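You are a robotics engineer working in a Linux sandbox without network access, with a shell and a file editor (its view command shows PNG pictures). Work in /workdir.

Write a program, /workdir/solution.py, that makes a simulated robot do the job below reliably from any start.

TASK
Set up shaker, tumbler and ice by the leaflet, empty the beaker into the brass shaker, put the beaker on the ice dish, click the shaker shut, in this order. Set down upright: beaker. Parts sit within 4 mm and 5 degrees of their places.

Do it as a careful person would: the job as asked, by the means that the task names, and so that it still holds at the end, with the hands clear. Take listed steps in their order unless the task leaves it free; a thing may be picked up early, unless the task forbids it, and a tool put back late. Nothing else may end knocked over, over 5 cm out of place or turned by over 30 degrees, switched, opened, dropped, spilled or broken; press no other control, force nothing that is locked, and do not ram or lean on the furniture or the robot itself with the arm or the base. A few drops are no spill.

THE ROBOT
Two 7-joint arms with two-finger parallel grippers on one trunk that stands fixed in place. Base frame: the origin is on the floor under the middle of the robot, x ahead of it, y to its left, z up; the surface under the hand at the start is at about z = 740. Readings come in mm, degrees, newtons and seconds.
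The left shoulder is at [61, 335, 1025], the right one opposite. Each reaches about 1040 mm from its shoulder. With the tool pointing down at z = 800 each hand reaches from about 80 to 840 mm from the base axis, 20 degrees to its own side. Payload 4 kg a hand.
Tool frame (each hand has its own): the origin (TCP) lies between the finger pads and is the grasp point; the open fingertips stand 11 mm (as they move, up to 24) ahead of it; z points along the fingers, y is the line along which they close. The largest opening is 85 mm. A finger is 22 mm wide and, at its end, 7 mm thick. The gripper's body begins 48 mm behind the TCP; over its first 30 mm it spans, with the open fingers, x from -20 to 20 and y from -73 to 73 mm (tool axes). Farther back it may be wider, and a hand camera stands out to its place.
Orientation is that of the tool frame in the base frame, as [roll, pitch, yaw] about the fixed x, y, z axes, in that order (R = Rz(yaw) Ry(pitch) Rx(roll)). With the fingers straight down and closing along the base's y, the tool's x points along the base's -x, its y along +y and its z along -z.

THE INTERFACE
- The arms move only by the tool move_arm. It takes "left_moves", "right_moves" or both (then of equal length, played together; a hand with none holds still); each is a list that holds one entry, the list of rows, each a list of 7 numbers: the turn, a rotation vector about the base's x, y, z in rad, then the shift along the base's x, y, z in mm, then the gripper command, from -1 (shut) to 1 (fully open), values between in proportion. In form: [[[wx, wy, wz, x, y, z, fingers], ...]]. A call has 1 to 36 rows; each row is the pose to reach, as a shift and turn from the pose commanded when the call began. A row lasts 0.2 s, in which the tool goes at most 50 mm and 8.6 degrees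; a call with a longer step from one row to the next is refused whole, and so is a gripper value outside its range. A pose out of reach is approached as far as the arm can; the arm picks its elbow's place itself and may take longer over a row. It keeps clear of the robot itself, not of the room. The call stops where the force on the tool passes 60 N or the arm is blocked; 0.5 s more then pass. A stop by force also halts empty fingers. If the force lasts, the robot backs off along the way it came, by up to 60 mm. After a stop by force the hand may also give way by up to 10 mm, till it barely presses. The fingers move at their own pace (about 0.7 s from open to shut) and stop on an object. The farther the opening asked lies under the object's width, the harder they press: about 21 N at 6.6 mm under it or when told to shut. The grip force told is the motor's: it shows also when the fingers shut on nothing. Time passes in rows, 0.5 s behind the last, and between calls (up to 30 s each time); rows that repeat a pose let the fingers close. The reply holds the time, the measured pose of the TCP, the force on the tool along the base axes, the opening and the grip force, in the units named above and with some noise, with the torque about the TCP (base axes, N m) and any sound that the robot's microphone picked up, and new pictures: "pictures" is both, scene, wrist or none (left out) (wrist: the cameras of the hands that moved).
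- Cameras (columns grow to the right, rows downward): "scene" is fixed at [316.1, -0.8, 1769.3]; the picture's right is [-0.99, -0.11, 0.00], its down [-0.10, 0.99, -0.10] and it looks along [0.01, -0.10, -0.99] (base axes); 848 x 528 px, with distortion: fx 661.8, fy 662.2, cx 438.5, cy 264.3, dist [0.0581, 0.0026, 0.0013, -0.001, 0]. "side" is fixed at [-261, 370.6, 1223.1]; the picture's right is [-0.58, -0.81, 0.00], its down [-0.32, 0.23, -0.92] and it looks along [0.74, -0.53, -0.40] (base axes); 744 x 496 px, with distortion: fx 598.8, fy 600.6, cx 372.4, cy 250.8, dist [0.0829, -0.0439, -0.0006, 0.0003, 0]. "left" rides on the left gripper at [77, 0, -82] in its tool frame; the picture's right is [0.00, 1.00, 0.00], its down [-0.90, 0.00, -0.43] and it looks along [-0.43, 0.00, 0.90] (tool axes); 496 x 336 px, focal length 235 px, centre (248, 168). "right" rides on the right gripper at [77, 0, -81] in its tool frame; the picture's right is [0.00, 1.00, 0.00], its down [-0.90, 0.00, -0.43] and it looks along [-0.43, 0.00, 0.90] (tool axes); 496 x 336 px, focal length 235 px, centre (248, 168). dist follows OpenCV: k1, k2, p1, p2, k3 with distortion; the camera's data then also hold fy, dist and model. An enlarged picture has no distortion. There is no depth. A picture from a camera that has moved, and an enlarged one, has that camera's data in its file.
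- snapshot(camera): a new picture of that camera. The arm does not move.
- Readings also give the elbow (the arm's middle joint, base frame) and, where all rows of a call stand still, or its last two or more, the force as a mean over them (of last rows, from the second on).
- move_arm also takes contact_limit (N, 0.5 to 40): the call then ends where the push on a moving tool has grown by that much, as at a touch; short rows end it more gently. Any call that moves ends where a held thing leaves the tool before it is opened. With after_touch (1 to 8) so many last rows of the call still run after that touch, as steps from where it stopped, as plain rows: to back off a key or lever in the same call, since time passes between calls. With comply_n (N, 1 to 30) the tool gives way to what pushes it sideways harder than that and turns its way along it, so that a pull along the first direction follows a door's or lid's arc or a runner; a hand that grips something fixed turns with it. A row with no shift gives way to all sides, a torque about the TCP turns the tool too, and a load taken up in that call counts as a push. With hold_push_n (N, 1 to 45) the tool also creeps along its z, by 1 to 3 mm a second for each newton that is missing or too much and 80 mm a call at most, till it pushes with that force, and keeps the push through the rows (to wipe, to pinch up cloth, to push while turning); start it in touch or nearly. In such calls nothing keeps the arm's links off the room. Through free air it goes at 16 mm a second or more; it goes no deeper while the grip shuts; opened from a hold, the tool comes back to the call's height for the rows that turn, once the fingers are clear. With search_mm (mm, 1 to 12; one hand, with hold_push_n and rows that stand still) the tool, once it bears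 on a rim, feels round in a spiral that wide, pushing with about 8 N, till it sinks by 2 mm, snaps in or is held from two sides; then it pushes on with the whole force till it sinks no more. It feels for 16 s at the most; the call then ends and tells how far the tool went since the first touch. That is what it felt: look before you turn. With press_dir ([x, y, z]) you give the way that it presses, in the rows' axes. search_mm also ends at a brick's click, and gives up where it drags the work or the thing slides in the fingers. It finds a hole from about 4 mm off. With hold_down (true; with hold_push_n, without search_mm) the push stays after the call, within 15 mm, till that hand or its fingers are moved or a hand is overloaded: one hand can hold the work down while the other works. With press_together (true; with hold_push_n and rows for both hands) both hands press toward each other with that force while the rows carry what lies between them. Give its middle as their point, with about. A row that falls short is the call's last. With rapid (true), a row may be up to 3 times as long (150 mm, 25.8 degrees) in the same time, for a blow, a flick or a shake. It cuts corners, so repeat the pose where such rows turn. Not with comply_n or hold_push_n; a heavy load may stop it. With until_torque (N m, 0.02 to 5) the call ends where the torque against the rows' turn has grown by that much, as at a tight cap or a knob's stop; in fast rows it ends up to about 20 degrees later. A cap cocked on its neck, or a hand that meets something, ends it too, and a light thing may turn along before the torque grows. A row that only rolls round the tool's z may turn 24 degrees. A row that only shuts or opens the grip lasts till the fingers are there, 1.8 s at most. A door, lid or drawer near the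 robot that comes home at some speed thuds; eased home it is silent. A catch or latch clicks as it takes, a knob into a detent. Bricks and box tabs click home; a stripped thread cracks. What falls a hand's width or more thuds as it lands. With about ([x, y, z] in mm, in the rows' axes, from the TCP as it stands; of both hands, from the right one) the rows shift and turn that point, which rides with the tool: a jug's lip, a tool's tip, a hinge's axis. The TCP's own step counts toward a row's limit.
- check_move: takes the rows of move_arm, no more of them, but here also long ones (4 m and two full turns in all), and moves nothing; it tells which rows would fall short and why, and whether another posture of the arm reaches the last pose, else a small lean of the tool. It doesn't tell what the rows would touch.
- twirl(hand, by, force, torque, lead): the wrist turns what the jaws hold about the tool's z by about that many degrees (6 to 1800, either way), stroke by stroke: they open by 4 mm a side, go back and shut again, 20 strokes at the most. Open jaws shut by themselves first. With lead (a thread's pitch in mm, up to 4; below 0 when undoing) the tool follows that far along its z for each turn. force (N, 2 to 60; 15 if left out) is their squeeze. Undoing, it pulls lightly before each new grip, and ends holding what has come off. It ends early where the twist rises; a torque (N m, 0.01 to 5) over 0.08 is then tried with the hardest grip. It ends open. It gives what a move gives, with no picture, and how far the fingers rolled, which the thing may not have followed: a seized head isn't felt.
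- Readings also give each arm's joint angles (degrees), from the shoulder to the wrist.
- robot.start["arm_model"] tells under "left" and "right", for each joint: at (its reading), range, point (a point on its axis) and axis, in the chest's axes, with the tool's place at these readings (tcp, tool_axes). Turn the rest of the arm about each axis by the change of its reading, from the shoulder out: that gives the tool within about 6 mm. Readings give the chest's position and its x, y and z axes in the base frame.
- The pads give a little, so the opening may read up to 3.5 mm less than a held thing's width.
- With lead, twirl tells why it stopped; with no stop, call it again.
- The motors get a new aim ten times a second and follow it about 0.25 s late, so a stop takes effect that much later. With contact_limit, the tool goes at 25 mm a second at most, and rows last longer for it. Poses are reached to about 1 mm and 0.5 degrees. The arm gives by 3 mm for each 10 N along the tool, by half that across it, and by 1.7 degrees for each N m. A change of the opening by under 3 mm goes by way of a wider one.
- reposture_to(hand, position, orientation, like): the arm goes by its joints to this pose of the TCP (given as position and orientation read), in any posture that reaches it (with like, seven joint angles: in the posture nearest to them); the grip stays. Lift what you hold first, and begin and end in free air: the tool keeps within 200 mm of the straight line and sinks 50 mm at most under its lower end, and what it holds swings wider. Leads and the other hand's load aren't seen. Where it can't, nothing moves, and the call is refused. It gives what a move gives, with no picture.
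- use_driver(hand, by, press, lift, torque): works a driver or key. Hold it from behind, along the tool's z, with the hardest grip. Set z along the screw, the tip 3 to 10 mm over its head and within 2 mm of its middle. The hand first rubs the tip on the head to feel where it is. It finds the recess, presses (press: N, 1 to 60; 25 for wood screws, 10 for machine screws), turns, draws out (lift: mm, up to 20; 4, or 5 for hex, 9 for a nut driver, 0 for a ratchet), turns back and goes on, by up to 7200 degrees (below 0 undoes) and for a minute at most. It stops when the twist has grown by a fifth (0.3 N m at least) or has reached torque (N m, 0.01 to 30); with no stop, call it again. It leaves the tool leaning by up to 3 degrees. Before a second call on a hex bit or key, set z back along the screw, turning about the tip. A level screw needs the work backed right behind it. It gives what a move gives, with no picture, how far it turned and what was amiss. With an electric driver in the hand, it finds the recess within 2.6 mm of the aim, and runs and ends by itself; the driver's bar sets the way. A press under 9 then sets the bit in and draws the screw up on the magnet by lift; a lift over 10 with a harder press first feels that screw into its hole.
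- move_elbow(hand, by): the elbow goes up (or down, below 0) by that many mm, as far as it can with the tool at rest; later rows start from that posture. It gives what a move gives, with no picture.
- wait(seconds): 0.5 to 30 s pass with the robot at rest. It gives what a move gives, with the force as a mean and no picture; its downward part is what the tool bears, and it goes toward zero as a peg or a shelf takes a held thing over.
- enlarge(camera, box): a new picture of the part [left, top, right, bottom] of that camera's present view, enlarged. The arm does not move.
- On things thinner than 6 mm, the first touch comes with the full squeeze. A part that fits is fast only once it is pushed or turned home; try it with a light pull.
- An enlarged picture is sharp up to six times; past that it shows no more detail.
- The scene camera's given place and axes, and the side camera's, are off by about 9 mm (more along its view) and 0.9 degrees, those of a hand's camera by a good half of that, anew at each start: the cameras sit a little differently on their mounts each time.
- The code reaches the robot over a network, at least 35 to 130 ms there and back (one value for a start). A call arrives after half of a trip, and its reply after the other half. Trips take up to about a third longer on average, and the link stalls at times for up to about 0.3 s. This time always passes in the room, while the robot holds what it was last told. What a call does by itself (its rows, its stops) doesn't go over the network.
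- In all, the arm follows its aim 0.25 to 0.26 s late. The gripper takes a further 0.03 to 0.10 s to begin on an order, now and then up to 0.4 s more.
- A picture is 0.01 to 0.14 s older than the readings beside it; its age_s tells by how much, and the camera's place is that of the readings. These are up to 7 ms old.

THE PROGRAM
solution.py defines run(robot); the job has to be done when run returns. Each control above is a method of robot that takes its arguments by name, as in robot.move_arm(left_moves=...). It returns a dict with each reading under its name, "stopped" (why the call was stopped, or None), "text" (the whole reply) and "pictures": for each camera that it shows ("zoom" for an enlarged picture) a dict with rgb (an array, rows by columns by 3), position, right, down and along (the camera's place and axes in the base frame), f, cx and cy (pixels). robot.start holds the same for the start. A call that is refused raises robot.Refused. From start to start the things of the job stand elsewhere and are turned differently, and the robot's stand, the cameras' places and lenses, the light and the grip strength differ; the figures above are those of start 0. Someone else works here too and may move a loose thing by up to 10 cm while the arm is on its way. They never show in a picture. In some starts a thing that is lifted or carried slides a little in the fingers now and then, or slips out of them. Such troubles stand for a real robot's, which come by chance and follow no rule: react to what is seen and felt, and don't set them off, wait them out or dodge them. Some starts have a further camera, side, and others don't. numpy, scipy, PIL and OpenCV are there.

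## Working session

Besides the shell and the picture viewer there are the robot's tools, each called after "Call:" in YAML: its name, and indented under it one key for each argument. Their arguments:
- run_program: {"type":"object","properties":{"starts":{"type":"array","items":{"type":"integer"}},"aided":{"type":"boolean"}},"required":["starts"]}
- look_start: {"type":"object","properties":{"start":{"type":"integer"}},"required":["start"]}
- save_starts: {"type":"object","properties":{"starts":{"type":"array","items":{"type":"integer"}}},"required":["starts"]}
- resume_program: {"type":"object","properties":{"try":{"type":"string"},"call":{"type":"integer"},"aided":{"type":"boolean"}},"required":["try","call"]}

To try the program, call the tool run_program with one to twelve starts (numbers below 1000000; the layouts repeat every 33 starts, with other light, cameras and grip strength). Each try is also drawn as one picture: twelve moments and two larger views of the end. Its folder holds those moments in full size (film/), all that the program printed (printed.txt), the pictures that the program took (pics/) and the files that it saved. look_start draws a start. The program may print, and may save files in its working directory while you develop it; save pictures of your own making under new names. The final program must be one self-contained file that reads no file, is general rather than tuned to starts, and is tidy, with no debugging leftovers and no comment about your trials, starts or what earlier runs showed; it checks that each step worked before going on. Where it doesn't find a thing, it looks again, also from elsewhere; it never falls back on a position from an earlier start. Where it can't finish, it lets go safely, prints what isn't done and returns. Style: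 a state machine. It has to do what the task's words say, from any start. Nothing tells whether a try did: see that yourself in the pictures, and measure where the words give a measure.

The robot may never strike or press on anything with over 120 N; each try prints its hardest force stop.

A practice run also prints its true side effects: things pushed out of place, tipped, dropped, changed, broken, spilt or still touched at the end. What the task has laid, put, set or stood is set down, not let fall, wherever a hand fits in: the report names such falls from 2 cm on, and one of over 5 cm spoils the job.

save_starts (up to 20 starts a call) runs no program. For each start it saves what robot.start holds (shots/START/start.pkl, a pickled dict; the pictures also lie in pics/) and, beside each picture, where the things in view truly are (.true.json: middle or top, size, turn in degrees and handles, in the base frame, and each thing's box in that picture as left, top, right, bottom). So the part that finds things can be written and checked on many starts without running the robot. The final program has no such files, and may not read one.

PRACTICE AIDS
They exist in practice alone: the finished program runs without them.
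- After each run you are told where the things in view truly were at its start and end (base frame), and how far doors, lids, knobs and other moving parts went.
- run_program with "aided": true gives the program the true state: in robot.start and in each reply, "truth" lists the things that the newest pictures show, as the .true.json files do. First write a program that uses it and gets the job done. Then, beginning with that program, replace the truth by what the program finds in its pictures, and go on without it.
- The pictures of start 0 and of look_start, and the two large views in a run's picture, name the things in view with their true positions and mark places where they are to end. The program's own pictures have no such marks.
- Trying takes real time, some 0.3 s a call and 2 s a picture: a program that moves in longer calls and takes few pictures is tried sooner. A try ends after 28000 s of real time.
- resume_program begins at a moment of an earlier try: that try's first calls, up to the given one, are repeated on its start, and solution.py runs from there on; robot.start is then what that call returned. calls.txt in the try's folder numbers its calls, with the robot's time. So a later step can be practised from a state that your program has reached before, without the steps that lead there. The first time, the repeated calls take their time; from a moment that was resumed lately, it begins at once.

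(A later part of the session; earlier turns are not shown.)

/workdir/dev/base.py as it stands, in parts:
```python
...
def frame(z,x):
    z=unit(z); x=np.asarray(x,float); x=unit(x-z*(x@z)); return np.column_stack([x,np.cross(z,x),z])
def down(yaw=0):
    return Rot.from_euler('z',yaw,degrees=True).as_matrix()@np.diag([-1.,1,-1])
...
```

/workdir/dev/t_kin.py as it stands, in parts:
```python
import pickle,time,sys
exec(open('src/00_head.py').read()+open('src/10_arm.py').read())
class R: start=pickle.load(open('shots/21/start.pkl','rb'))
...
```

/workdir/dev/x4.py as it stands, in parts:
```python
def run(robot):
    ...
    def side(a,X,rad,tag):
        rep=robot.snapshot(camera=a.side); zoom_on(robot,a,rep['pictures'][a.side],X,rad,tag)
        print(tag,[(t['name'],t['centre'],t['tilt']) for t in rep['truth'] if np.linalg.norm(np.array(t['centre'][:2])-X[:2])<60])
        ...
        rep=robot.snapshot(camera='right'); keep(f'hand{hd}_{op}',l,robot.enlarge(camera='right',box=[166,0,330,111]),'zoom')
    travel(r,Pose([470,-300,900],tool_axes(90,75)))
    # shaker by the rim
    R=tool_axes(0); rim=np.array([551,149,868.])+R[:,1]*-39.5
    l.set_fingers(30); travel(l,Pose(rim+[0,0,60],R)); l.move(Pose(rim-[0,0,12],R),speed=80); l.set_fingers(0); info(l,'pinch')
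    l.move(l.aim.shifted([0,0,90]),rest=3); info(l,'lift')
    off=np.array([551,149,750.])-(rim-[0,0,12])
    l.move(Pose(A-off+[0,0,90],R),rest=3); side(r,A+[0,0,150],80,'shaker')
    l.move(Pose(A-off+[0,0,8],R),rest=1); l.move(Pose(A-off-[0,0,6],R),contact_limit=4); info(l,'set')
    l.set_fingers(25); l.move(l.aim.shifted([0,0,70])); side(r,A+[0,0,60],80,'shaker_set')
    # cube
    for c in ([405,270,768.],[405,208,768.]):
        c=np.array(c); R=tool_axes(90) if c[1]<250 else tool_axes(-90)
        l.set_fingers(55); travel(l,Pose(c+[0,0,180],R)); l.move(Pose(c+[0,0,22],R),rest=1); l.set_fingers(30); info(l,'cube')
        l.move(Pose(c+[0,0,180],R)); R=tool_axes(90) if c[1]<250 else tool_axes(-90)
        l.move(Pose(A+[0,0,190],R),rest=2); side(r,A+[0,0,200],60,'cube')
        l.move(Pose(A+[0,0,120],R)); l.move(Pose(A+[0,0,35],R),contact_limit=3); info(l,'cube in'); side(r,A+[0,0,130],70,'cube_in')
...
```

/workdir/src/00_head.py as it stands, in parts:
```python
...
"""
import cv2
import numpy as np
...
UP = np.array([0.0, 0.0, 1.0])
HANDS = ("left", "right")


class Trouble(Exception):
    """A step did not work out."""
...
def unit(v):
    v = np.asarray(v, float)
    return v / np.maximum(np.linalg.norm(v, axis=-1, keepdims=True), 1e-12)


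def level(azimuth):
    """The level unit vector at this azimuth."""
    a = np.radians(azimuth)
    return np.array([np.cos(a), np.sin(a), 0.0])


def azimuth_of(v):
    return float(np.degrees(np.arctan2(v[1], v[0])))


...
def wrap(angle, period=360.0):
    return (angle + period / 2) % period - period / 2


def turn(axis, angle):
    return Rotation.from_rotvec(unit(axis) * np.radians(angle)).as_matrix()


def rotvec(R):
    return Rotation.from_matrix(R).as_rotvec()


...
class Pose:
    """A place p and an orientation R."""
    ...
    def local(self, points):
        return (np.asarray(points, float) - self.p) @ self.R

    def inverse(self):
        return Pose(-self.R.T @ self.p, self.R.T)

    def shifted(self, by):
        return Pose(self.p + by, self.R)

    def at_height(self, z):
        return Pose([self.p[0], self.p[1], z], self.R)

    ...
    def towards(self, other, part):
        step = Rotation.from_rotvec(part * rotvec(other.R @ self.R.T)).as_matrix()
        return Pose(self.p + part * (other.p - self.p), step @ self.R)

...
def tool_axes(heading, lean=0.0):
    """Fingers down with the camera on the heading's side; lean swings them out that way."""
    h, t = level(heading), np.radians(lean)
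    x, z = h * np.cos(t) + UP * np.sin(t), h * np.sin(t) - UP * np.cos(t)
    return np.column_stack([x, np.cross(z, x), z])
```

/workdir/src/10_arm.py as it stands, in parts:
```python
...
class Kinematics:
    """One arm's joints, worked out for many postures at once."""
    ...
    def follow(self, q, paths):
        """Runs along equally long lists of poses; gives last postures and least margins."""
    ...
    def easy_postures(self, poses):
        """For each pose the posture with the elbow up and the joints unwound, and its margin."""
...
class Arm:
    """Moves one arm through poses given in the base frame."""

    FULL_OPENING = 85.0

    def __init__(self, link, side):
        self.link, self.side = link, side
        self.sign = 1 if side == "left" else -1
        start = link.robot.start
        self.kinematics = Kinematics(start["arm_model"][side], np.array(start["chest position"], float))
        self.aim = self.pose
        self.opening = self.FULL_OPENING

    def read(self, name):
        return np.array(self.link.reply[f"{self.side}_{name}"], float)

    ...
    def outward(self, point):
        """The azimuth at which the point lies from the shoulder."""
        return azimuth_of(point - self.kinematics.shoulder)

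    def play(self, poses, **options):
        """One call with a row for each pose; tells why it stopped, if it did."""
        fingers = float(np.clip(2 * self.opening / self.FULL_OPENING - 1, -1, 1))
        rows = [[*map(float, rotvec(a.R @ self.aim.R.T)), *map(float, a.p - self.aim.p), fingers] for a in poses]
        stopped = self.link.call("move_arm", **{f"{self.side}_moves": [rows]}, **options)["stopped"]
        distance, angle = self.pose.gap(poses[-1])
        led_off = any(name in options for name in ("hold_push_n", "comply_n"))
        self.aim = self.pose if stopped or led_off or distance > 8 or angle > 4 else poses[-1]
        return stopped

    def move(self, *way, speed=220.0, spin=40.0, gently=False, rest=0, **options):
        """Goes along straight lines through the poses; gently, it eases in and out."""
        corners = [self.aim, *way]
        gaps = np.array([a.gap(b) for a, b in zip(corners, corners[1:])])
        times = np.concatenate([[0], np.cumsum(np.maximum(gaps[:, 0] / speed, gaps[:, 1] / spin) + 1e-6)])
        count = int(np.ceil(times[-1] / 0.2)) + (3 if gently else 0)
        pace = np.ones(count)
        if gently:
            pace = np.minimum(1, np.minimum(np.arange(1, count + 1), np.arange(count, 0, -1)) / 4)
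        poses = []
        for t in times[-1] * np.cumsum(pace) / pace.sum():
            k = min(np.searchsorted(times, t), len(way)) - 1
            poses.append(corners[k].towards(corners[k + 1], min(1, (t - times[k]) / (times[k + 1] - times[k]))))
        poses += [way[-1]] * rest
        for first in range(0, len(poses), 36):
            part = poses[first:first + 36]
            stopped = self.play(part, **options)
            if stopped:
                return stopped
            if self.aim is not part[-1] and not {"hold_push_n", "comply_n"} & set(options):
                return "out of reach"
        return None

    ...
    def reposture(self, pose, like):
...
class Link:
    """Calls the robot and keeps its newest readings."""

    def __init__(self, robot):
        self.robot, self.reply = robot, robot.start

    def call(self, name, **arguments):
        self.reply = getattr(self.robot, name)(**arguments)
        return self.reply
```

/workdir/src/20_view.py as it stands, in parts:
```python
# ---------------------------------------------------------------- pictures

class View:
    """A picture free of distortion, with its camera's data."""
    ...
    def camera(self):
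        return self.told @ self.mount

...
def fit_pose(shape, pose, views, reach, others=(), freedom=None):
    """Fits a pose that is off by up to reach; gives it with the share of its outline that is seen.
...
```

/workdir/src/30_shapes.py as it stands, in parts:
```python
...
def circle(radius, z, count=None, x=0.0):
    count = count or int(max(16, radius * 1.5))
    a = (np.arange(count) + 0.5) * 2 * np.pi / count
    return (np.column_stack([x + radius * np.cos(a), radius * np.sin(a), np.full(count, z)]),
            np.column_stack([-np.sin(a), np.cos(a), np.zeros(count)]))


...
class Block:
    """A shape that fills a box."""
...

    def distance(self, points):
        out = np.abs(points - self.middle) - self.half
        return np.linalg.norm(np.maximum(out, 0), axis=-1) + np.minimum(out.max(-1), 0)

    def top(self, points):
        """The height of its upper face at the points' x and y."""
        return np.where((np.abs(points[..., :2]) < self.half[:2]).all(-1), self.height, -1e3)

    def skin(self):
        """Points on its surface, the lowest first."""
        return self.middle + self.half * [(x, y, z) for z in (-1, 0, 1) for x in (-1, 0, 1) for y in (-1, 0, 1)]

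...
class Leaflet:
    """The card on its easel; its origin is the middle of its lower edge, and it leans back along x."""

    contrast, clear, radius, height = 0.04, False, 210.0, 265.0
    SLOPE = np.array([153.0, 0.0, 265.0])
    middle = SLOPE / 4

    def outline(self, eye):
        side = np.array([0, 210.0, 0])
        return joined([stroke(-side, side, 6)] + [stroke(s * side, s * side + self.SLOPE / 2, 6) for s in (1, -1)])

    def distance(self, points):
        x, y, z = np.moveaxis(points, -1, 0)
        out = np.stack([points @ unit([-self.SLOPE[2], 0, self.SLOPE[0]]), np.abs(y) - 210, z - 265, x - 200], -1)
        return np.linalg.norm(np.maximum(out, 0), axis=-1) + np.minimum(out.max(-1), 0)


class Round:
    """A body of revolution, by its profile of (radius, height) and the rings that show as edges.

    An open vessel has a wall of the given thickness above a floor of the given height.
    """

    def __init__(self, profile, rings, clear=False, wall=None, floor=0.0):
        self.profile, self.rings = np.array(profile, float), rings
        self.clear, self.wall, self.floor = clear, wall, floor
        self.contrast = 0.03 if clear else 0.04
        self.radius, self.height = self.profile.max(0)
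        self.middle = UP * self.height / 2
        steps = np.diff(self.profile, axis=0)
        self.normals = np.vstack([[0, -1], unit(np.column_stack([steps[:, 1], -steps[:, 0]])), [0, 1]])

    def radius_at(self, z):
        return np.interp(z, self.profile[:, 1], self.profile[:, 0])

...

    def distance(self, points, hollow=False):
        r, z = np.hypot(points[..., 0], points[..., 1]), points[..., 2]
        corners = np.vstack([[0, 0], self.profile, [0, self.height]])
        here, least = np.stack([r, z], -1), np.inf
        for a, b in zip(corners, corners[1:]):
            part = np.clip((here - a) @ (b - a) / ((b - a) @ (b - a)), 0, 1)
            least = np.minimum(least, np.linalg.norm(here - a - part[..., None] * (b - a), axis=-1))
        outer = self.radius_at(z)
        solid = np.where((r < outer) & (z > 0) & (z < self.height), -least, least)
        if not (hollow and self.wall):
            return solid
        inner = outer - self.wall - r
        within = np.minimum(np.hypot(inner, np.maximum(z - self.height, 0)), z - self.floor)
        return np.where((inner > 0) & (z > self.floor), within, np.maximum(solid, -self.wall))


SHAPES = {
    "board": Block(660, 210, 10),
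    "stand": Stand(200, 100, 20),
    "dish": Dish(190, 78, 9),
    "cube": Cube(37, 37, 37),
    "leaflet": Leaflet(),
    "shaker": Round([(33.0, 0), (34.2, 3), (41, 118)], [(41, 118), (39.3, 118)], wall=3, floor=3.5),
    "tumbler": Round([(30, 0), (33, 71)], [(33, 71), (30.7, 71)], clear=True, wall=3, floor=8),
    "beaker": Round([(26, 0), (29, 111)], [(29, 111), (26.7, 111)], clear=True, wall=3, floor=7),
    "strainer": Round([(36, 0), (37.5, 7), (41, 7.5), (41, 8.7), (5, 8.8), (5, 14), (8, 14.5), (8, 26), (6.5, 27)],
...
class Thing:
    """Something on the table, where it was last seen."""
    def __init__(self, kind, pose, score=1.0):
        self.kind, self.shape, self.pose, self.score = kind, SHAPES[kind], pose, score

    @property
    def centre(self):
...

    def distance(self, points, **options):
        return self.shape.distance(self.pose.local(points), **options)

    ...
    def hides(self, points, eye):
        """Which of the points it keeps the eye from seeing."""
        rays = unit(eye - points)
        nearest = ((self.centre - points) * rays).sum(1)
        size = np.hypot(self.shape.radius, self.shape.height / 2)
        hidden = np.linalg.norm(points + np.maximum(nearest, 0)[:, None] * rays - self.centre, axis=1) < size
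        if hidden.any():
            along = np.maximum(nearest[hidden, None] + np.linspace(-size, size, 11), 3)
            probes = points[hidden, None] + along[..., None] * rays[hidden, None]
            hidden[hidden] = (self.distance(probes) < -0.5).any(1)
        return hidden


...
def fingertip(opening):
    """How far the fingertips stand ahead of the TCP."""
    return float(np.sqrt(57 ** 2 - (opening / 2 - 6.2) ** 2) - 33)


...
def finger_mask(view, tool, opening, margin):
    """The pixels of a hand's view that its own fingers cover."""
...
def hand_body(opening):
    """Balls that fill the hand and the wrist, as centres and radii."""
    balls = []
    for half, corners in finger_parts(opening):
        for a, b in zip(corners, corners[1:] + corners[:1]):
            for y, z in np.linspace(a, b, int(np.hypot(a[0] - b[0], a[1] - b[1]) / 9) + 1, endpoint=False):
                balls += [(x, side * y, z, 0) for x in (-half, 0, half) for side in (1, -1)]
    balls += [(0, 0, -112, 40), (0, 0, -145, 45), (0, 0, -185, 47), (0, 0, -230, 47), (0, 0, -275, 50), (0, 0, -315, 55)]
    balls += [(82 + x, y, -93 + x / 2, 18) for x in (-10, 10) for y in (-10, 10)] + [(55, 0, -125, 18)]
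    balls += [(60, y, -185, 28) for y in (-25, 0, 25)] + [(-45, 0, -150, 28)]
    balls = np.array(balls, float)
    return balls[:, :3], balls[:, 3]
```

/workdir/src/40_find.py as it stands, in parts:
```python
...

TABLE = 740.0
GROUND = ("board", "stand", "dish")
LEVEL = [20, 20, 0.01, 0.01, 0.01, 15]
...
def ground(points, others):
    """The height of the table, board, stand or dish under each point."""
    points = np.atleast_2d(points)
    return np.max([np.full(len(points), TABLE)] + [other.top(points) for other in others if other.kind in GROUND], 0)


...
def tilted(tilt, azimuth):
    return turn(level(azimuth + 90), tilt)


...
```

```bash
cd /workdir && python3 - <<'EOF'
s=open('src/10_arm.py').read()
a=s.index('    def play(self'); b=s.index('    def move(self')
s=s[:a]+'''    def allowing_for_sag(self, pose):
        """What to aim at so that the tool gets to the pose, going by how it misses its present aim."""
        return Pose(pose.p + self.aim.p - self.pose.p, self.aim.R @ self.pose.R.T @ pose.R)

    def rows(self, poses):
        fingers = float(np.clip(2 * self.opening / FULL_OPENING - 1, -1, 1))
        rows = [[*map(float, rotvec(a.R @ self.aim.R.T)), *map(float, a.p - self.aim.p), fingers] for a in poses]
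        return {f"{self.side}_moves": [rows]}

    def reaches(self, poses):
        """Whether the robot itself finds all these poses in reach, one after the other."""
        return "every row is in reach" in self.link.robot.check_move(**self.rows(poses))["text"]

    def play(self, poses, **options):
        """One call with a row for each pose; tells why it stopped, if it did."""
        stopped = self.link.call("move_arm", **self.rows(poses), **options)["stopped"]
        distance, angle = self.pose.gap(poses[-1])
        if "hold_push_n" not in options and (distance > 8 or angle > 4):
            stopped = stopped or "the arm fell short"
        self.aim = self.pose if stopped or "hold_push_n" in options else poses[-1]
        return stopped

'''+s[b:]
s=s.replace('''            part = poses[first:first + 36]
            stopped = self.play(part, **options)
            if stopped:
                return stopped
            if self.aim is not part[-1] and not {"hold_push_n", "comply_n"} & set(options):
                return "out of reach"
''','''            stopped = self.play(poses[first:first + 36], **options)
            if stopped:
                return stopped
''')
s=s.replace('''    FULL_OPENING = 85.0

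''','').replace("self.FULL_OPENING","FULL_OPENING")
s=s.replace('''    """Calls the robot and keeps its newest readings."""

    def __init__(self, robot):
        self.robot, self.reply = robot, robot.start

    def call(self, name, **arguments):
        self.reply = getattr(self.robot, name)(**arguments)
        return self.reply
''','''    """Calls the robot, keeps its newest readings and counts the clicks it hears."""

    def __init__(self, robot):
        self.robot, self.reply, self.clicks = robot, robot.start, 0

    def call(self, name, **arguments):
        reply = getattr(self.robot, name)(**arguments)
        self.reply = {**self.reply, **reply}
        sounds = [line for line in reply.get("text", "").splitlines() if "heard" in line]
        self.clicks += any("snap" in line or "click" in line for line in sounds)
        return reply
''')
open('src/10_arm.py','w').write(s)
s=open('src/00_head.py').read()
s=s.replace('''HANDS = ("left", "right")
''','''HANDS = ("left", "right")
TABLE = 740.0
FULL_OPENING = 85.0
''')
open('src/00_head.py','w').write(s)
s=open('src/40_find.py').read()
s=s.replace("TABLE = 740.0\n","")
open('src/40_find.py','w').write(s)
s=open('src/30_shapes.py').read()
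s=s.replace('''        self.kind, self.shape, self.pose, self.score = kind, SHAPES[kind], pose, score
''','''        self.kind, self.shape, self.pose, self.score = kind, SHAPES[kind], pose, score
        self.size = float(np.hypot(self.shape.radius, self.shape.height / 2))
''')
s=s.replace('''        size = np.hypot(self.shape.radius, self.shape.height / 2)
        hidden = np.linalg.norm(points + np.maximum(nearest, 0)[:, None] * rays - self.centre, axis=1) < size
''','''        hidden = np.linalg.norm(points + np.maximum(nearest, 0)[:, None] * rays - self.centre, axis=1) < self.size
''').replace("np.linspace(-size, size, 11)","np.linspace(-self.size, self.size, 11)")
s=s.replace("radius, height = 0.04, False, 210.0, 265.0","radius, height = 0.04, False, 290.0, 265.0")
s=s.replace('''    "board": Block(660, 210, 10),
''','''    "unseen": Block(1100, 800, 140),
    "board": Block(660, 210, 10),
''')
s=s.replace('''    def distance(self, points, **options):
        return self.shape.distance(self.pose.local(points), **options)''','''    def distance(self, points):
        return self.shape.distance(self.pose.local(points))''')
a=s.index('    def distance(self, points, hollow=False):'); b=s.index('SHAPES = {')
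s=s[:a]+'''    def distance(self, points):
        r, z = np.hypot(points[..., 0], points[..., 1]), points[..., 2]
        corners = np.vstack([[0, 0], self.profile, [0, self.height]])
        here, least = np.stack([r, z], -1), np.inf
        for a, b in zip(corners, corners[1:]):
            part = np.clip((here - a) @ (b - a) / ((b - a) @ (b - a)), 0, 1)
            least = np.minimum(least, np.linalg.norm(here - a - part[..., None] * (b - a), axis=-1))
        return np.where((r < self.radius_at(z)) & (z > 0) & (z < self.height), -least, least)


'''+s[b:]
s=s.replace('''    """A body of revolution, by its profile of (radius, height) and the rings that show as edges.

    An open vessel has a wall of the given thickness above a floor of the given height.
    """

    def __init__(self, profile, rings, clear=False, wall=None, floor=0.0):
        self.profile, self.rings = np.array(profile, float), rings
        self.clear, self.wall, self.floor = clear, wall, floor
''','''    """A body of revolution, by its profile of (radius, height) and the rings that show as edges."""

    def __init__(self, profile, rings, clear=False):
        self.profile, self.rings, self.clear = np.array(profile, float), rings, clear
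''')
s=s.replace(", wall=3, floor=3.5)",")").replace(", wall=3, floor=8)",")").replace(", wall=3, floor=7)",")")
s=s.replace('''    balls += [(82 + x, y, -93 + x / 2, 18) for x in (-10, 10) for y in (-10, 10)] + [(55, 0, -125, 18)]''','''    balls += [(82 + x, y, -93 + x / 2, 18) for x in (-12, 12) for y in (-12, 12)] + [(55, 0, -125, 18)]''')
open('src/30_shapes.py','w').write(s)
EOF
cat > src/50_plan.py <<'EOF'
# ---------------------------------------------------------------- planning

class Hold:
    """How a kind of thing is held: the opening on approach, the width held, and the grips.

    A grip is the hand's lean from above towards the side, the TCP's height over the thing's foot,
    how far the TCP stays short of the thing's axis, and what that grip costs.
    """

    def __init__(self, opening, width, yaws, grips):
        self.opening, self.width, self.yaws = opening, width, np.arange(0, 360, yaws)
        self.grips = [(Pose(UP * height, tool_axes(0, lean)) @ Pose(-short * UP), cost)
                      for lean, height, short, cost in grips]


HOLDS = {
    "shaker": Hold(85, 76, 15, [(70, 62, 4, 0), (80, 60, 0, 0.7), (60, 76, 7, 1)]),
    "tumbler": Hold(85, 65, 15, [(0, 47, 0, 0), (20, 50, 0, 1), (-12, 48, 0, 1), (40, 48, 0, 2.5)]),
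    "cube": Hold(52, 37, 90, [(0, 47, 0, 0)]),
    "dish": Hold(85, 78, 180, [(0, 16.5, 0, 0), (25, 19, 0, 1), (-15, 18, 0, 1)]),
    "beaker": Hold(85, 56, 15, [(65, 62, 0, 0), (78, 64, 0, 0.7), (52, 68, 0, 1)]),
    "strainer": Hold(36, 16, 15, [(0, 35, 0, 0), (18, 22, 15, 1.5), (-15, 22, 15, 1.5)]),
    "lid": Hold(62, 40, 15, [(0, 62, 0, 0), (18, 50, 14, 1.5), (-15, 50, 14, 1.5)]),
    "cap": Hold(66, 46.5, 15, [(0, 27, 0, 0), (0, 32, 0, 1), (18, 16, 14, 1.5), (-15, 16, 14, 1.5)]),
}
STAND_OFF = 70.0


def about_z(yaw):
    return Pose(R=turn(UP, yaw))


def backed_off(tool, distance=STAND_OFF):
    return tool @ Pose(-distance * UP)


class Body:
    """The hand at some opening, with the thing it holds, whose pose is in the tool frame."""

    FAR = 70.0

    def __init__(self, opening, held=None):
        self.centres, self.radii = hand_body(opening)
        if held:
            skin = held.pose(held.shape.skin())
            self.centres, self.radii = np.vstack([self.centres, skin]), np.append(self.radii, np.zeros(len(skin)))

    def gaps(self, poses, things):
        """For each pose the gap to the table and to each of the things."""
        points = np.array([pose(self.centres) for pose in poses])
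        gaps = [(points[..., 2] - self.radii).min(1) - TABLE]
        for thing in things:
            near = np.linalg.norm(points - thing.centre, axis=-1) - self.radii < thing.size + self.FAR
            distance = np.full(near.shape, np.inf)
            distance[near] = thing.distance(points[near])
            gaps.append((distance - self.radii).min(1))
        return np.minimum(np.transpose(gaps), self.FAR)

    def crowding(self, poses, things):
        """For each pose a cost that grows as the hand gets nearer to things, and is endless where it touches."""
        gaps = self.gaps(poses, things)
        return np.where(gaps.min(1) < 1, np.inf, (40 / (np.maximum(gaps, 0) + 2) ** 1.5).sum(1))


def strain(arm, poses, postures, margins):
    """A cost for postures near a joint's end, wound up, or reaching over to the other side."""
    wrists = np.array([backed_off(pose, 310).p for pose in poses])
    wound = (((postures - Kinematics.EASY) / [250, 150, 120, 150, 120, 150, 130]) ** 2).sum(1)
    across = np.maximum(0, -arm.sign * wrists[:, 1]) / 120
    return np.where(margins < 4, np.inf, (np.maximum(0, 28 - margins) / 10) ** 2 + wound + across)


def effort(arm, poses):
    return strain(arm, poses, *arm.kinematics.easy_postures(poses))


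def heading_of(tool):
    return azimuth_of(tool.R[:, 1]) - 90


def crossing(start, end, count, long_way=False):
    """Poses on the line from start to end, turning about the vertical the short or the long way round."""
    spin = wrap(heading_of(end) - heading_of(start))
    spin -= np.copysign(360, spin) * long_way
    unspun = Pose(end.p, turn(UP, -spin) @ end.R)
    between = [(part, start.towards(unspun, part)) for part in np.linspace(0, 1, count)]
    return [Pose(pose.p, turn(UP, spin * part) @ pose.R) for part, pose in between]


def raised(pose, height):
    return pose.at_height(max(height, pose.p[2]))


def route(body, start, end, things, long_way):
    """The lowest way from start to end that goes up, over and down and keeps well clear of the things."""
    count = int(max(start.gap(end)[0] / 20, 30 if long_way else start.gap(end)[1] / 10)) + 2
    for height in np.arange(min(start.p[2], end.p[2]), 1160, 20):
        ends = raised(start, height), raised(end, height)
        if body.gaps(crossing(*ends, count, long_way), things).min() > 22:
            return crossing(*ends, 9, long_way) + [end]
    return None


def pouring_way(shaker, held, yaw, direction, lift):
    """Tool poses that tip the held beaker in a direction while its lip stays over the shaker's mouth."""
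    ahead, beaker = level(direction), held.shape
    mouth = shaker.pose(UP * shaker.shape.height)
    way = []
    for tip in POUR_TIPS:
        t = np.radians(max(tip, 1))
        over = np.clip((9 + LIP_INSET * np.cos(t)) / np.sin(t), 12, beaker.height + 25) + lift
        lip = mouth + (LIP_INSET - shaker.shape.radius) * ahead + over * UP
        upright = Pose(lip - beaker.radius * ahead - beaker.height * UP, turn(UP, yaw))
        way.append(upright.turned(tilted(tip, direction), lip) @ held.pose.inverse())
    return way


POUR_TIPS = (0, 14, 27, 38, 48, 60, 75, 90, 103, 115)
LIP_INSET = 25.0


class Scene:
    """The things on the table, by name, where they were last seen."""

    def __init__(self):
        self.things = {}

    def __getitem__(self, name):
        return self.things[name]

    def others(self, *names):
        return [thing for name, thing in self.things.items() if name not in names]

    def rests_level(self, name, pose):
        """Whether the thing, set down level at this pose, would stay so."""
        others, foot = self.others(name), self[name].shape.skin() * [1, 1, 0]
        return (ground(pose(circle(16, 0)[0]), others) > ground(pose(foot), others).max() - 1).all()

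    def free_place(self, name, near, within, room):
        """The nearest level place on the board or the table that leaves that much room round the thing."""
        stand, skin = self["stand"].pose, self[name].shape.skin()
        loose = self.others(name, "board")
        shifts = [np.array([x, y, 0.0]) for x in range(-within, within + 1, 6) for y in range(-within, within + 1, 6)]
        for shift in sorted((a for a in shifts if np.linalg.norm(a) <= within), key=np.linalg.norm):
            pose = Pose(near.p + shift, turn(UP, near.yaw))
            pose = pose.at_height(ground(pose.p, [self["board"]])[0])
            on_table = (np.abs(stand.local(pose.p)[:2]) < (420, 160)).all()
            if on_table and self.rests_level(name, pose) and all(a.distance(pose(skin)).min() > room for a in loose):
                return pose
        return None


EOF
cat > src/60_hand.py <<'EOF'
# ---------------------------------------------------------------- a hand with its camera

class Hand:
    """Moves clear of the scene's things, looks at them, and plans how to take them and set them down."""

    def __init__(self, link, side, scene):
        self.arm, self.scene = Arm(link, side), scene
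        self.mount = Pose()
        self.first_view = self.view(link.robot.start["pictures"][side], 7)
        self.camera = self.arm.pose.inverse() @ self.first_view.told
        self.held, self.parked, self.tangled = None, False, False

    # moving

    @property
    def body(self):
        return Body(HOLDS[self.held.kind].width if self.held else self.arm.opening, self.held)

    def move(self, *way, **options):
        """Moves; gives whether a touch that was asked for ended the move. Any other stop is trouble."""
        stopped = self.arm.move(*way, **options)
        if self.held and self.arm.width < HOLDS[self.held.kind].width - 9:
            raise Trouble(f"the {self.held.kind} slipped out of the fingers")
        if stopped and not ("contact_limit" in options and "force" in stopped):
            self.tangled = True
            raise Trouble(stopped)
        return bool(stopped)

    def way_to(self, goal):
        """A clear way that the arm can follow and that leaves it in a good posture, or None."""
        kinematics, things = self.arm.kinematics, self.scene.others()
        easy = kinematics.easy_postures([goal])[0][0]
        for long_way in (False, True):
            way = route(self.body, self.arm.aim, goal, things, long_way)
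            if way:
                postures, margins = kinematics.follow(self.arm.joints, [way])
                if margins[0] > 2 and np.abs(postures[0] - easy).max() < 75 and self.arm.reaches(way):
                    return way
        return None

    def aloft(self, pose):
        """A pose with the same orientation, high above the things and well within reach."""
        pose = raised(pose, TABLE + 310)
        pose.p[0] = min(pose.p[0], self.scene["stand"].pose.p[0] + 20)
        out = (backed_off(pose, 310).p - self.arm.kinematics.shoulder) * [1, 1, 0]
        return pose.shifted(unit(out) * np.clip(np.linalg.norm(out), 290, 600) - out)

    def untangle(self, goal):
        """Goes by the joints, high above the things, into the posture that suits the goal."""
        here, there = self.aloft(self.arm.aim), self.aloft(goal)
        self.arm.move(raised(self.arm.aim, TABLE + 220), here)
        if self.arm.pose.p[2] < TABLE + 260:
            self.arm.move(raised(self.arm.aim, TABLE + 310))
        if not self.arm.reposture(there, self.arm.kinematics.easy_postures([there])[0][0]):
            raise Trouble("the arm finds no way there")
        self.tangled = False

    def travel(self, goal):
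        """Goes to a pose over the things; a full beaker is kept upright and carried gently."""
        full = self.held is not None and self.held.kind == "beaker" and self.scene.beaker_full
        way = None if self.tangled and not full else self.way_to(goal)
        if way is None and not full:
            self.untangle(goal)
            way = route(self.body, self.arm.aim, goal, self.scene.others(), False)
        if way is None:
            raise Trouble("there is no clear way")
        self.parked = False
        self.move(*way, **({"speed": 110, "spin": 25} if full else {}), gently=self.held is not None, rest=1)

    def park(self):
        if not self.parked:
            self.travel(Pose([160, 560 * self.arm.sign, TABLE + 340], tool_axes(45 * self.arm.sign)))
            self.parked = True

    # looking

    def view(self, picture, margin=2.5):
        view = View(picture, self.mount)
        view.hidden = finger_mask(view, self.arm.pose, self.arm.width, margin)
        return view

    def enlarged(self, left, top, width, height):
        box = [int(left), int(top), int(left + width), int(top + height)]
        return self.arm.link.call("enlarge", camera=self.arm.side, box=box)["pictures"]["zoom"]

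    def wide_picture(self):
        """All that the camera sees, put together from four enlarged quarters."""
        height, width = np.array(self.first_view.rgb.shape[:2]) // 2
        tiles = [[self.enlarged(x, y, width, height) for x in (0, width)] for y in (0, height)]
        return dict(tiles[0][0], rgb=np.vstack([np.hstack([tile["rgb"] for tile in row]) for row in tiles]))

    def close_view(self, point, radius):
        """An enlarged view of the ball round a point."""
        lens, full = self.first_view, np.array(self.first_view.rgb.shape[1::-1], float)
        seen = (self.arm.pose @ self.camera @ self.mount).local(point)
        depth = max(seen[2], 40)
        size = full * np.clip(2 * lens.f * radius / depth / full[1], 0.2, 1)
        corner = np.clip(lens.centre + lens.f * seen[:2] / depth - size / 2, 0, full - size)
        return self.view(self.enlarged(*corner, *size))

    def look_from(self, target, heading, lean, distance):
        """Brings the camera as near to that viewpoint as is comfortable."""
        choices = []
        for more_lean, farther, turned in product((0, -8, 8, 16, -16, 28), (0, -40, 40, 90), (0, -25, 25, -60, 60)):
            R = tool_axes(heading + turned, lean + more_lean)
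            eye = target - (distance + farther) * R @ unit([-0.2, 0, 1])
            choices.append((abs(more_lean) / 8 + abs(farther) / 64 + abs(turned) / 24, Pose(eye - R @ self.camera.p, R)))
        costs, poses = zip(*choices)
        tight = self.body.gaps(poses, self.scene.others()).min(1) < 25
        costs = np.array(costs) + np.where(tight, np.inf, 0.5 * effort(self.arm, poses))
        if not np.isfinite(costs.min()):
            raise Trouble("there is no place to look from")
        self.travel(poses[int(costs.argmin())])

    def look_round(self, target, viewpoints, radius=None):
        """Views of a place from (heading, lean, distance), with headings counted from the arm's own way out."""
        views = []
        for heading, lean, distance in viewpoints:
            self.look_from(target, self.arm.outward(target) + heading * self.arm.sign, lean, distance)
            views.append(self.close_view(target, radius) if radius else self.view(self.wide_picture()))
        return views

    def look_at_held(self):
        """Measures how the thing sits in the fingers; gives the view, whose camera is in the tool frame."""
        held = self.held
        view = self.close_view(self.arm.pose(held.centre), held.size + 8)
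        view.told = self.arm.pose.inverse() @ view.told
        fits = [fit_pose(held.shape, held.pose, [view], reach, freedom=[4, 0.3, 4, 0.5, 5, 0.5]) for reach in (3, 12)]
        pose, score = fits[int(fits[1][1] > fits[0][1] + 0.05)]
        if score > 0.25:
            self.held = Thing(held.kind, pose, score)
        return view

    # planning

    def rate(self, poses, hold, things, lift):
        """The cost of opening or closing the hand at each pose, and of coming and going there."""
        wide, shut = Body(hold.opening), Body(hold.width)
        costs = wide.crowding(poses, things) + shut.crowding(poses, things)
        for distance in (0.4 * STAND_OFF, STAND_OFF):
            costs += wide.crowding([backed_off(pose, distance) for pose in poses], things) / 2
        for stage in (poses, [backed_off(pose) for pose in poses], [pose.shifted(lift * UP) for pose in poses]):
            free = np.flatnonzero(np.isfinite(costs))
            if len(free):
                costs[free] += effort(self.arm, [stage[k] for k in free]) / 3
        return costs

    def ways_to_take(self, name, target):
        """Grips for the thing, in its own frame, with what each costs, setting it down at the target included."""
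        thing, ways = self.scene[name], []
        hold = HOLDS[thing.kind]
        for grip, cost in hold.grips:
            grips = [about_z(yaw) @ grip for yaw in hold.yaws]
            picks = [thing.pose @ grip for grip in grips]
            places = [target.tool(grip.inverse(), hold.width) for grip in grips]
            taking = self.rate(picks, hold, self.scene.others(name), 100)
            setting = self.rate(places, hold, self.scene.others(name, *target.entered), target.lift)
            for pick, grip, first in zip(picks, grips, taking):
                turns = np.array([pick.gap(place)[1] for place in places]) / 120
                ways.append((cost + first + (setting + turns).min(), grip))
        return [way for way in ways if np.isfinite(way[0])]

    def yaw_to_set_down(self, target):
        """How the held thing is best turned about its axis when it is set down at the target."""
        hold = HOLDS[self.held.kind]
        places = [target.tool(self.held.pose @ about_z(yaw), hold.width) for yaw in hold.yaws]
        costs = self.rate(places, hold, self.scene.others(*target.entered), target.lift)
        costs += np.array([self.arm.aim.gap(place)[1] for place in places]) / 120
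        if not np.isfinite(costs.min()):
            raise Trouble(f"there is no room to set the {self.held.kind} down")
        return hold.yaws[int(costs.argmin())]

    def way_to_pour(self):
        """The easiest way to pour the held beaker into the shaker, as the arguments of pouring_way."""
        held, shaker, kinematics = self.held, self.scene["shaker"], self.arm.kinematics
        own = heading_of(held.pose.inverse())
        choices = [(heading - own, heading + aside, lift)
                   for heading, aside, lift in product(range(0, 360, 20), (0, -45, 45, -90, 90), (0, 14, 28))]
        ways = [pouring_way(shaker, held, *choice) for choice in choices]
        costs = np.array([lift / 10 + self.arm.aim.gap(way[0])[1] / 90 for (_, _, lift), way in zip(choices, ways)])
        start = raised(self.arm.aim, ways[0][0].p[2])
        postures, margins = kinematics.follow(self.arm.joints, [crossing(start, way[0], 4) + way for way in ways])
        costs += strain(self.arm, [way[-1] for way in ways], postures, margins)
        bare = Body(HOLDS["beaker"].width)
        for k in np.flatnonzero(np.isfinite(costs)):
            gap = bare.gaps(ways[k], self.scene.others()).min()
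            gap = min(gap, self.body.gaps(ways[k], self.scene.others("shaker")).min())
            costs[k] += 40 / gap if gap > 8 else np.inf
        for k in np.argsort(costs)[:12]:
            if np.isfinite(costs[k]) and self.arm.reaches(crossing(start, ways[k][0], 4) + ways[k]):
                return choices[k]
        raise Trouble("there is no way to pour from this grip")


class Target:
    """Where a thing is to be set down, and from how high above it is let down.

    A cube is let go where the fingertips get no deeper into the vessel, at the height deepest.
    """

    def __init__(self, pose, lift=35.0, deepest=-np.inf, entered=()):
        self.pose, self.lift, self.deepest, self.entered = pose, lift, deepest, entered

    def tool(self, held, width):
        """The tool's pose at letting go of a thing that has the pose held in the tool frame."""
        return raised(self.pose @ held.inverse(), self.deepest + fingertip(width))


EOF
sed -i 's/^import cv2$/from itertools import product\n\nimport cv2/; /^from scipy import ndimage$/d' src/00_head.py; grep -c ndimage src/*.py
sed -i 's/        self.things = {}$/        self.things, self.beaker_full = {}, True/' src/50_plan.py
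cat > dev/t13.py <<'EOF'
exec(open('dev/lib.py').read())
for k,h in HOLDS.items():
    for g,c in h.grips:
        t=Thing(k,Pose([0,0,TABLE]))
        P=t.pose@g
        cen,r=hand_body(h.width); nonpad=np.abs(cen[:,1])>h.width/2+3; nonpad|=cen[:,2]<-40
        print(k,np.round(g.p,1),'open',Body(h.opening).gaps([P],[t])[0],'shut',Body(h.width).gaps([P],[t])[0],'nonpad',(t.distance(P(cen[nonpad]))-r[nonpad]).min().round(1))
EOF
python3 dev/t13.py
```

```text
src/00_head.py:0
src/10_arm.py:0
src/20_view.py:0
src/30_shapes.py:0
src/40_find.py:0
src/50_plan.py:0
src/60_hand.py:0
shaker [-3.8  0.  63.4] open [44.38  4.26] shut [44.38 -0.38] nonpad 6.6
shaker [ 0.  0. 60.] open [13.73  4.34] shut [13.73 -0.23] nonpad 6.8
shaker [-6.1  0.  79.5] open [64.5   3.34] shut [62.82 -1.28] nonpad 4.5
tumbler [ 0.  0. 47.] open [36.05  9.62] shut [29.43 -0.43] nonpad 6.5
tumbler [ 0.  0. 50.] open [35.95  9.95] shut [29.73  0.1 ] nonpad 7.0
tumbler [ 0.  0. 48.] open [35.01  9.82] shut [28.53 -0.12] nonpad 6.8
tumbler [ 0.  0. 48.] open [32.54  9.74] shut [27.47 -0.28] nonpad 6.7
cube [ 0.  0. 47.] open [26.55  7.5 ] shut [24.34  0.  ] nonpad 7.0
dish [ 0.   0.  16.5] open [5.55 3.5 ] shut [2.88 0.  ] nonpad 7.0
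dish [ 0.  0. 19.] open [4.43 3.5 ] shut [2.01 0.  ] nonpad 7.0
dish [ 0.  0. 18.] open [4.58 3.5 ] shut [2. 0.] nonpad 7.0
beaker [ 0.  0. 62.] open [47.4 12.6] shut [43.72  0.01] nonpad 7.0
beaker [ 0.  0. 64.] open [23.17 14.53] shut [23.17  0.02] nonpad 7.0
beaker [ 0.  0. 68.] open [52.59  6.93] shut [47.22 -0.12] nonpad 3.3
strainer [ 0.  0. 35.] open [12.23  3.47] shut [11.03  0.  ] nonpad 2.3
strainer [-4.6  0.  36.3] open [11.22  2.46] shut [10.07  0.01] nonpad 1.3
strainer [ 3.9  0.  36.5] open [11.65  2.89] shut [10.49  0.  ] nonpad 1.7
lid [ 0.  0. 62.] open [43.68  8.65] shut [39.7  -1.05] nonpad 3.1
lid [-4.3  0.  63.3] open [42.49  8.47] shut [38.7  -0.97] nonpad 2.9
lid [ 3.6  0.  63.5] open [42.98  8.93] shut [39.13 -0.49] nonpad 3.4
cap [ 0.  0. 27.] open [9.69 9.8 ] shut [5.61 0.05] nonpad 7.0
cap [ 0.  0. 32.] open [14.69  9.8 ] shut [10.61  0.05] nonpad 7.0
cap [-4.3  0.  29.3] open [9.46 9.82] shut [5.57 0.05] nonpad 7.1
cap [ 3.6  0.  29.5] open [9.96 9.81] shut [6.01 0.05] nonpad 7.1
```

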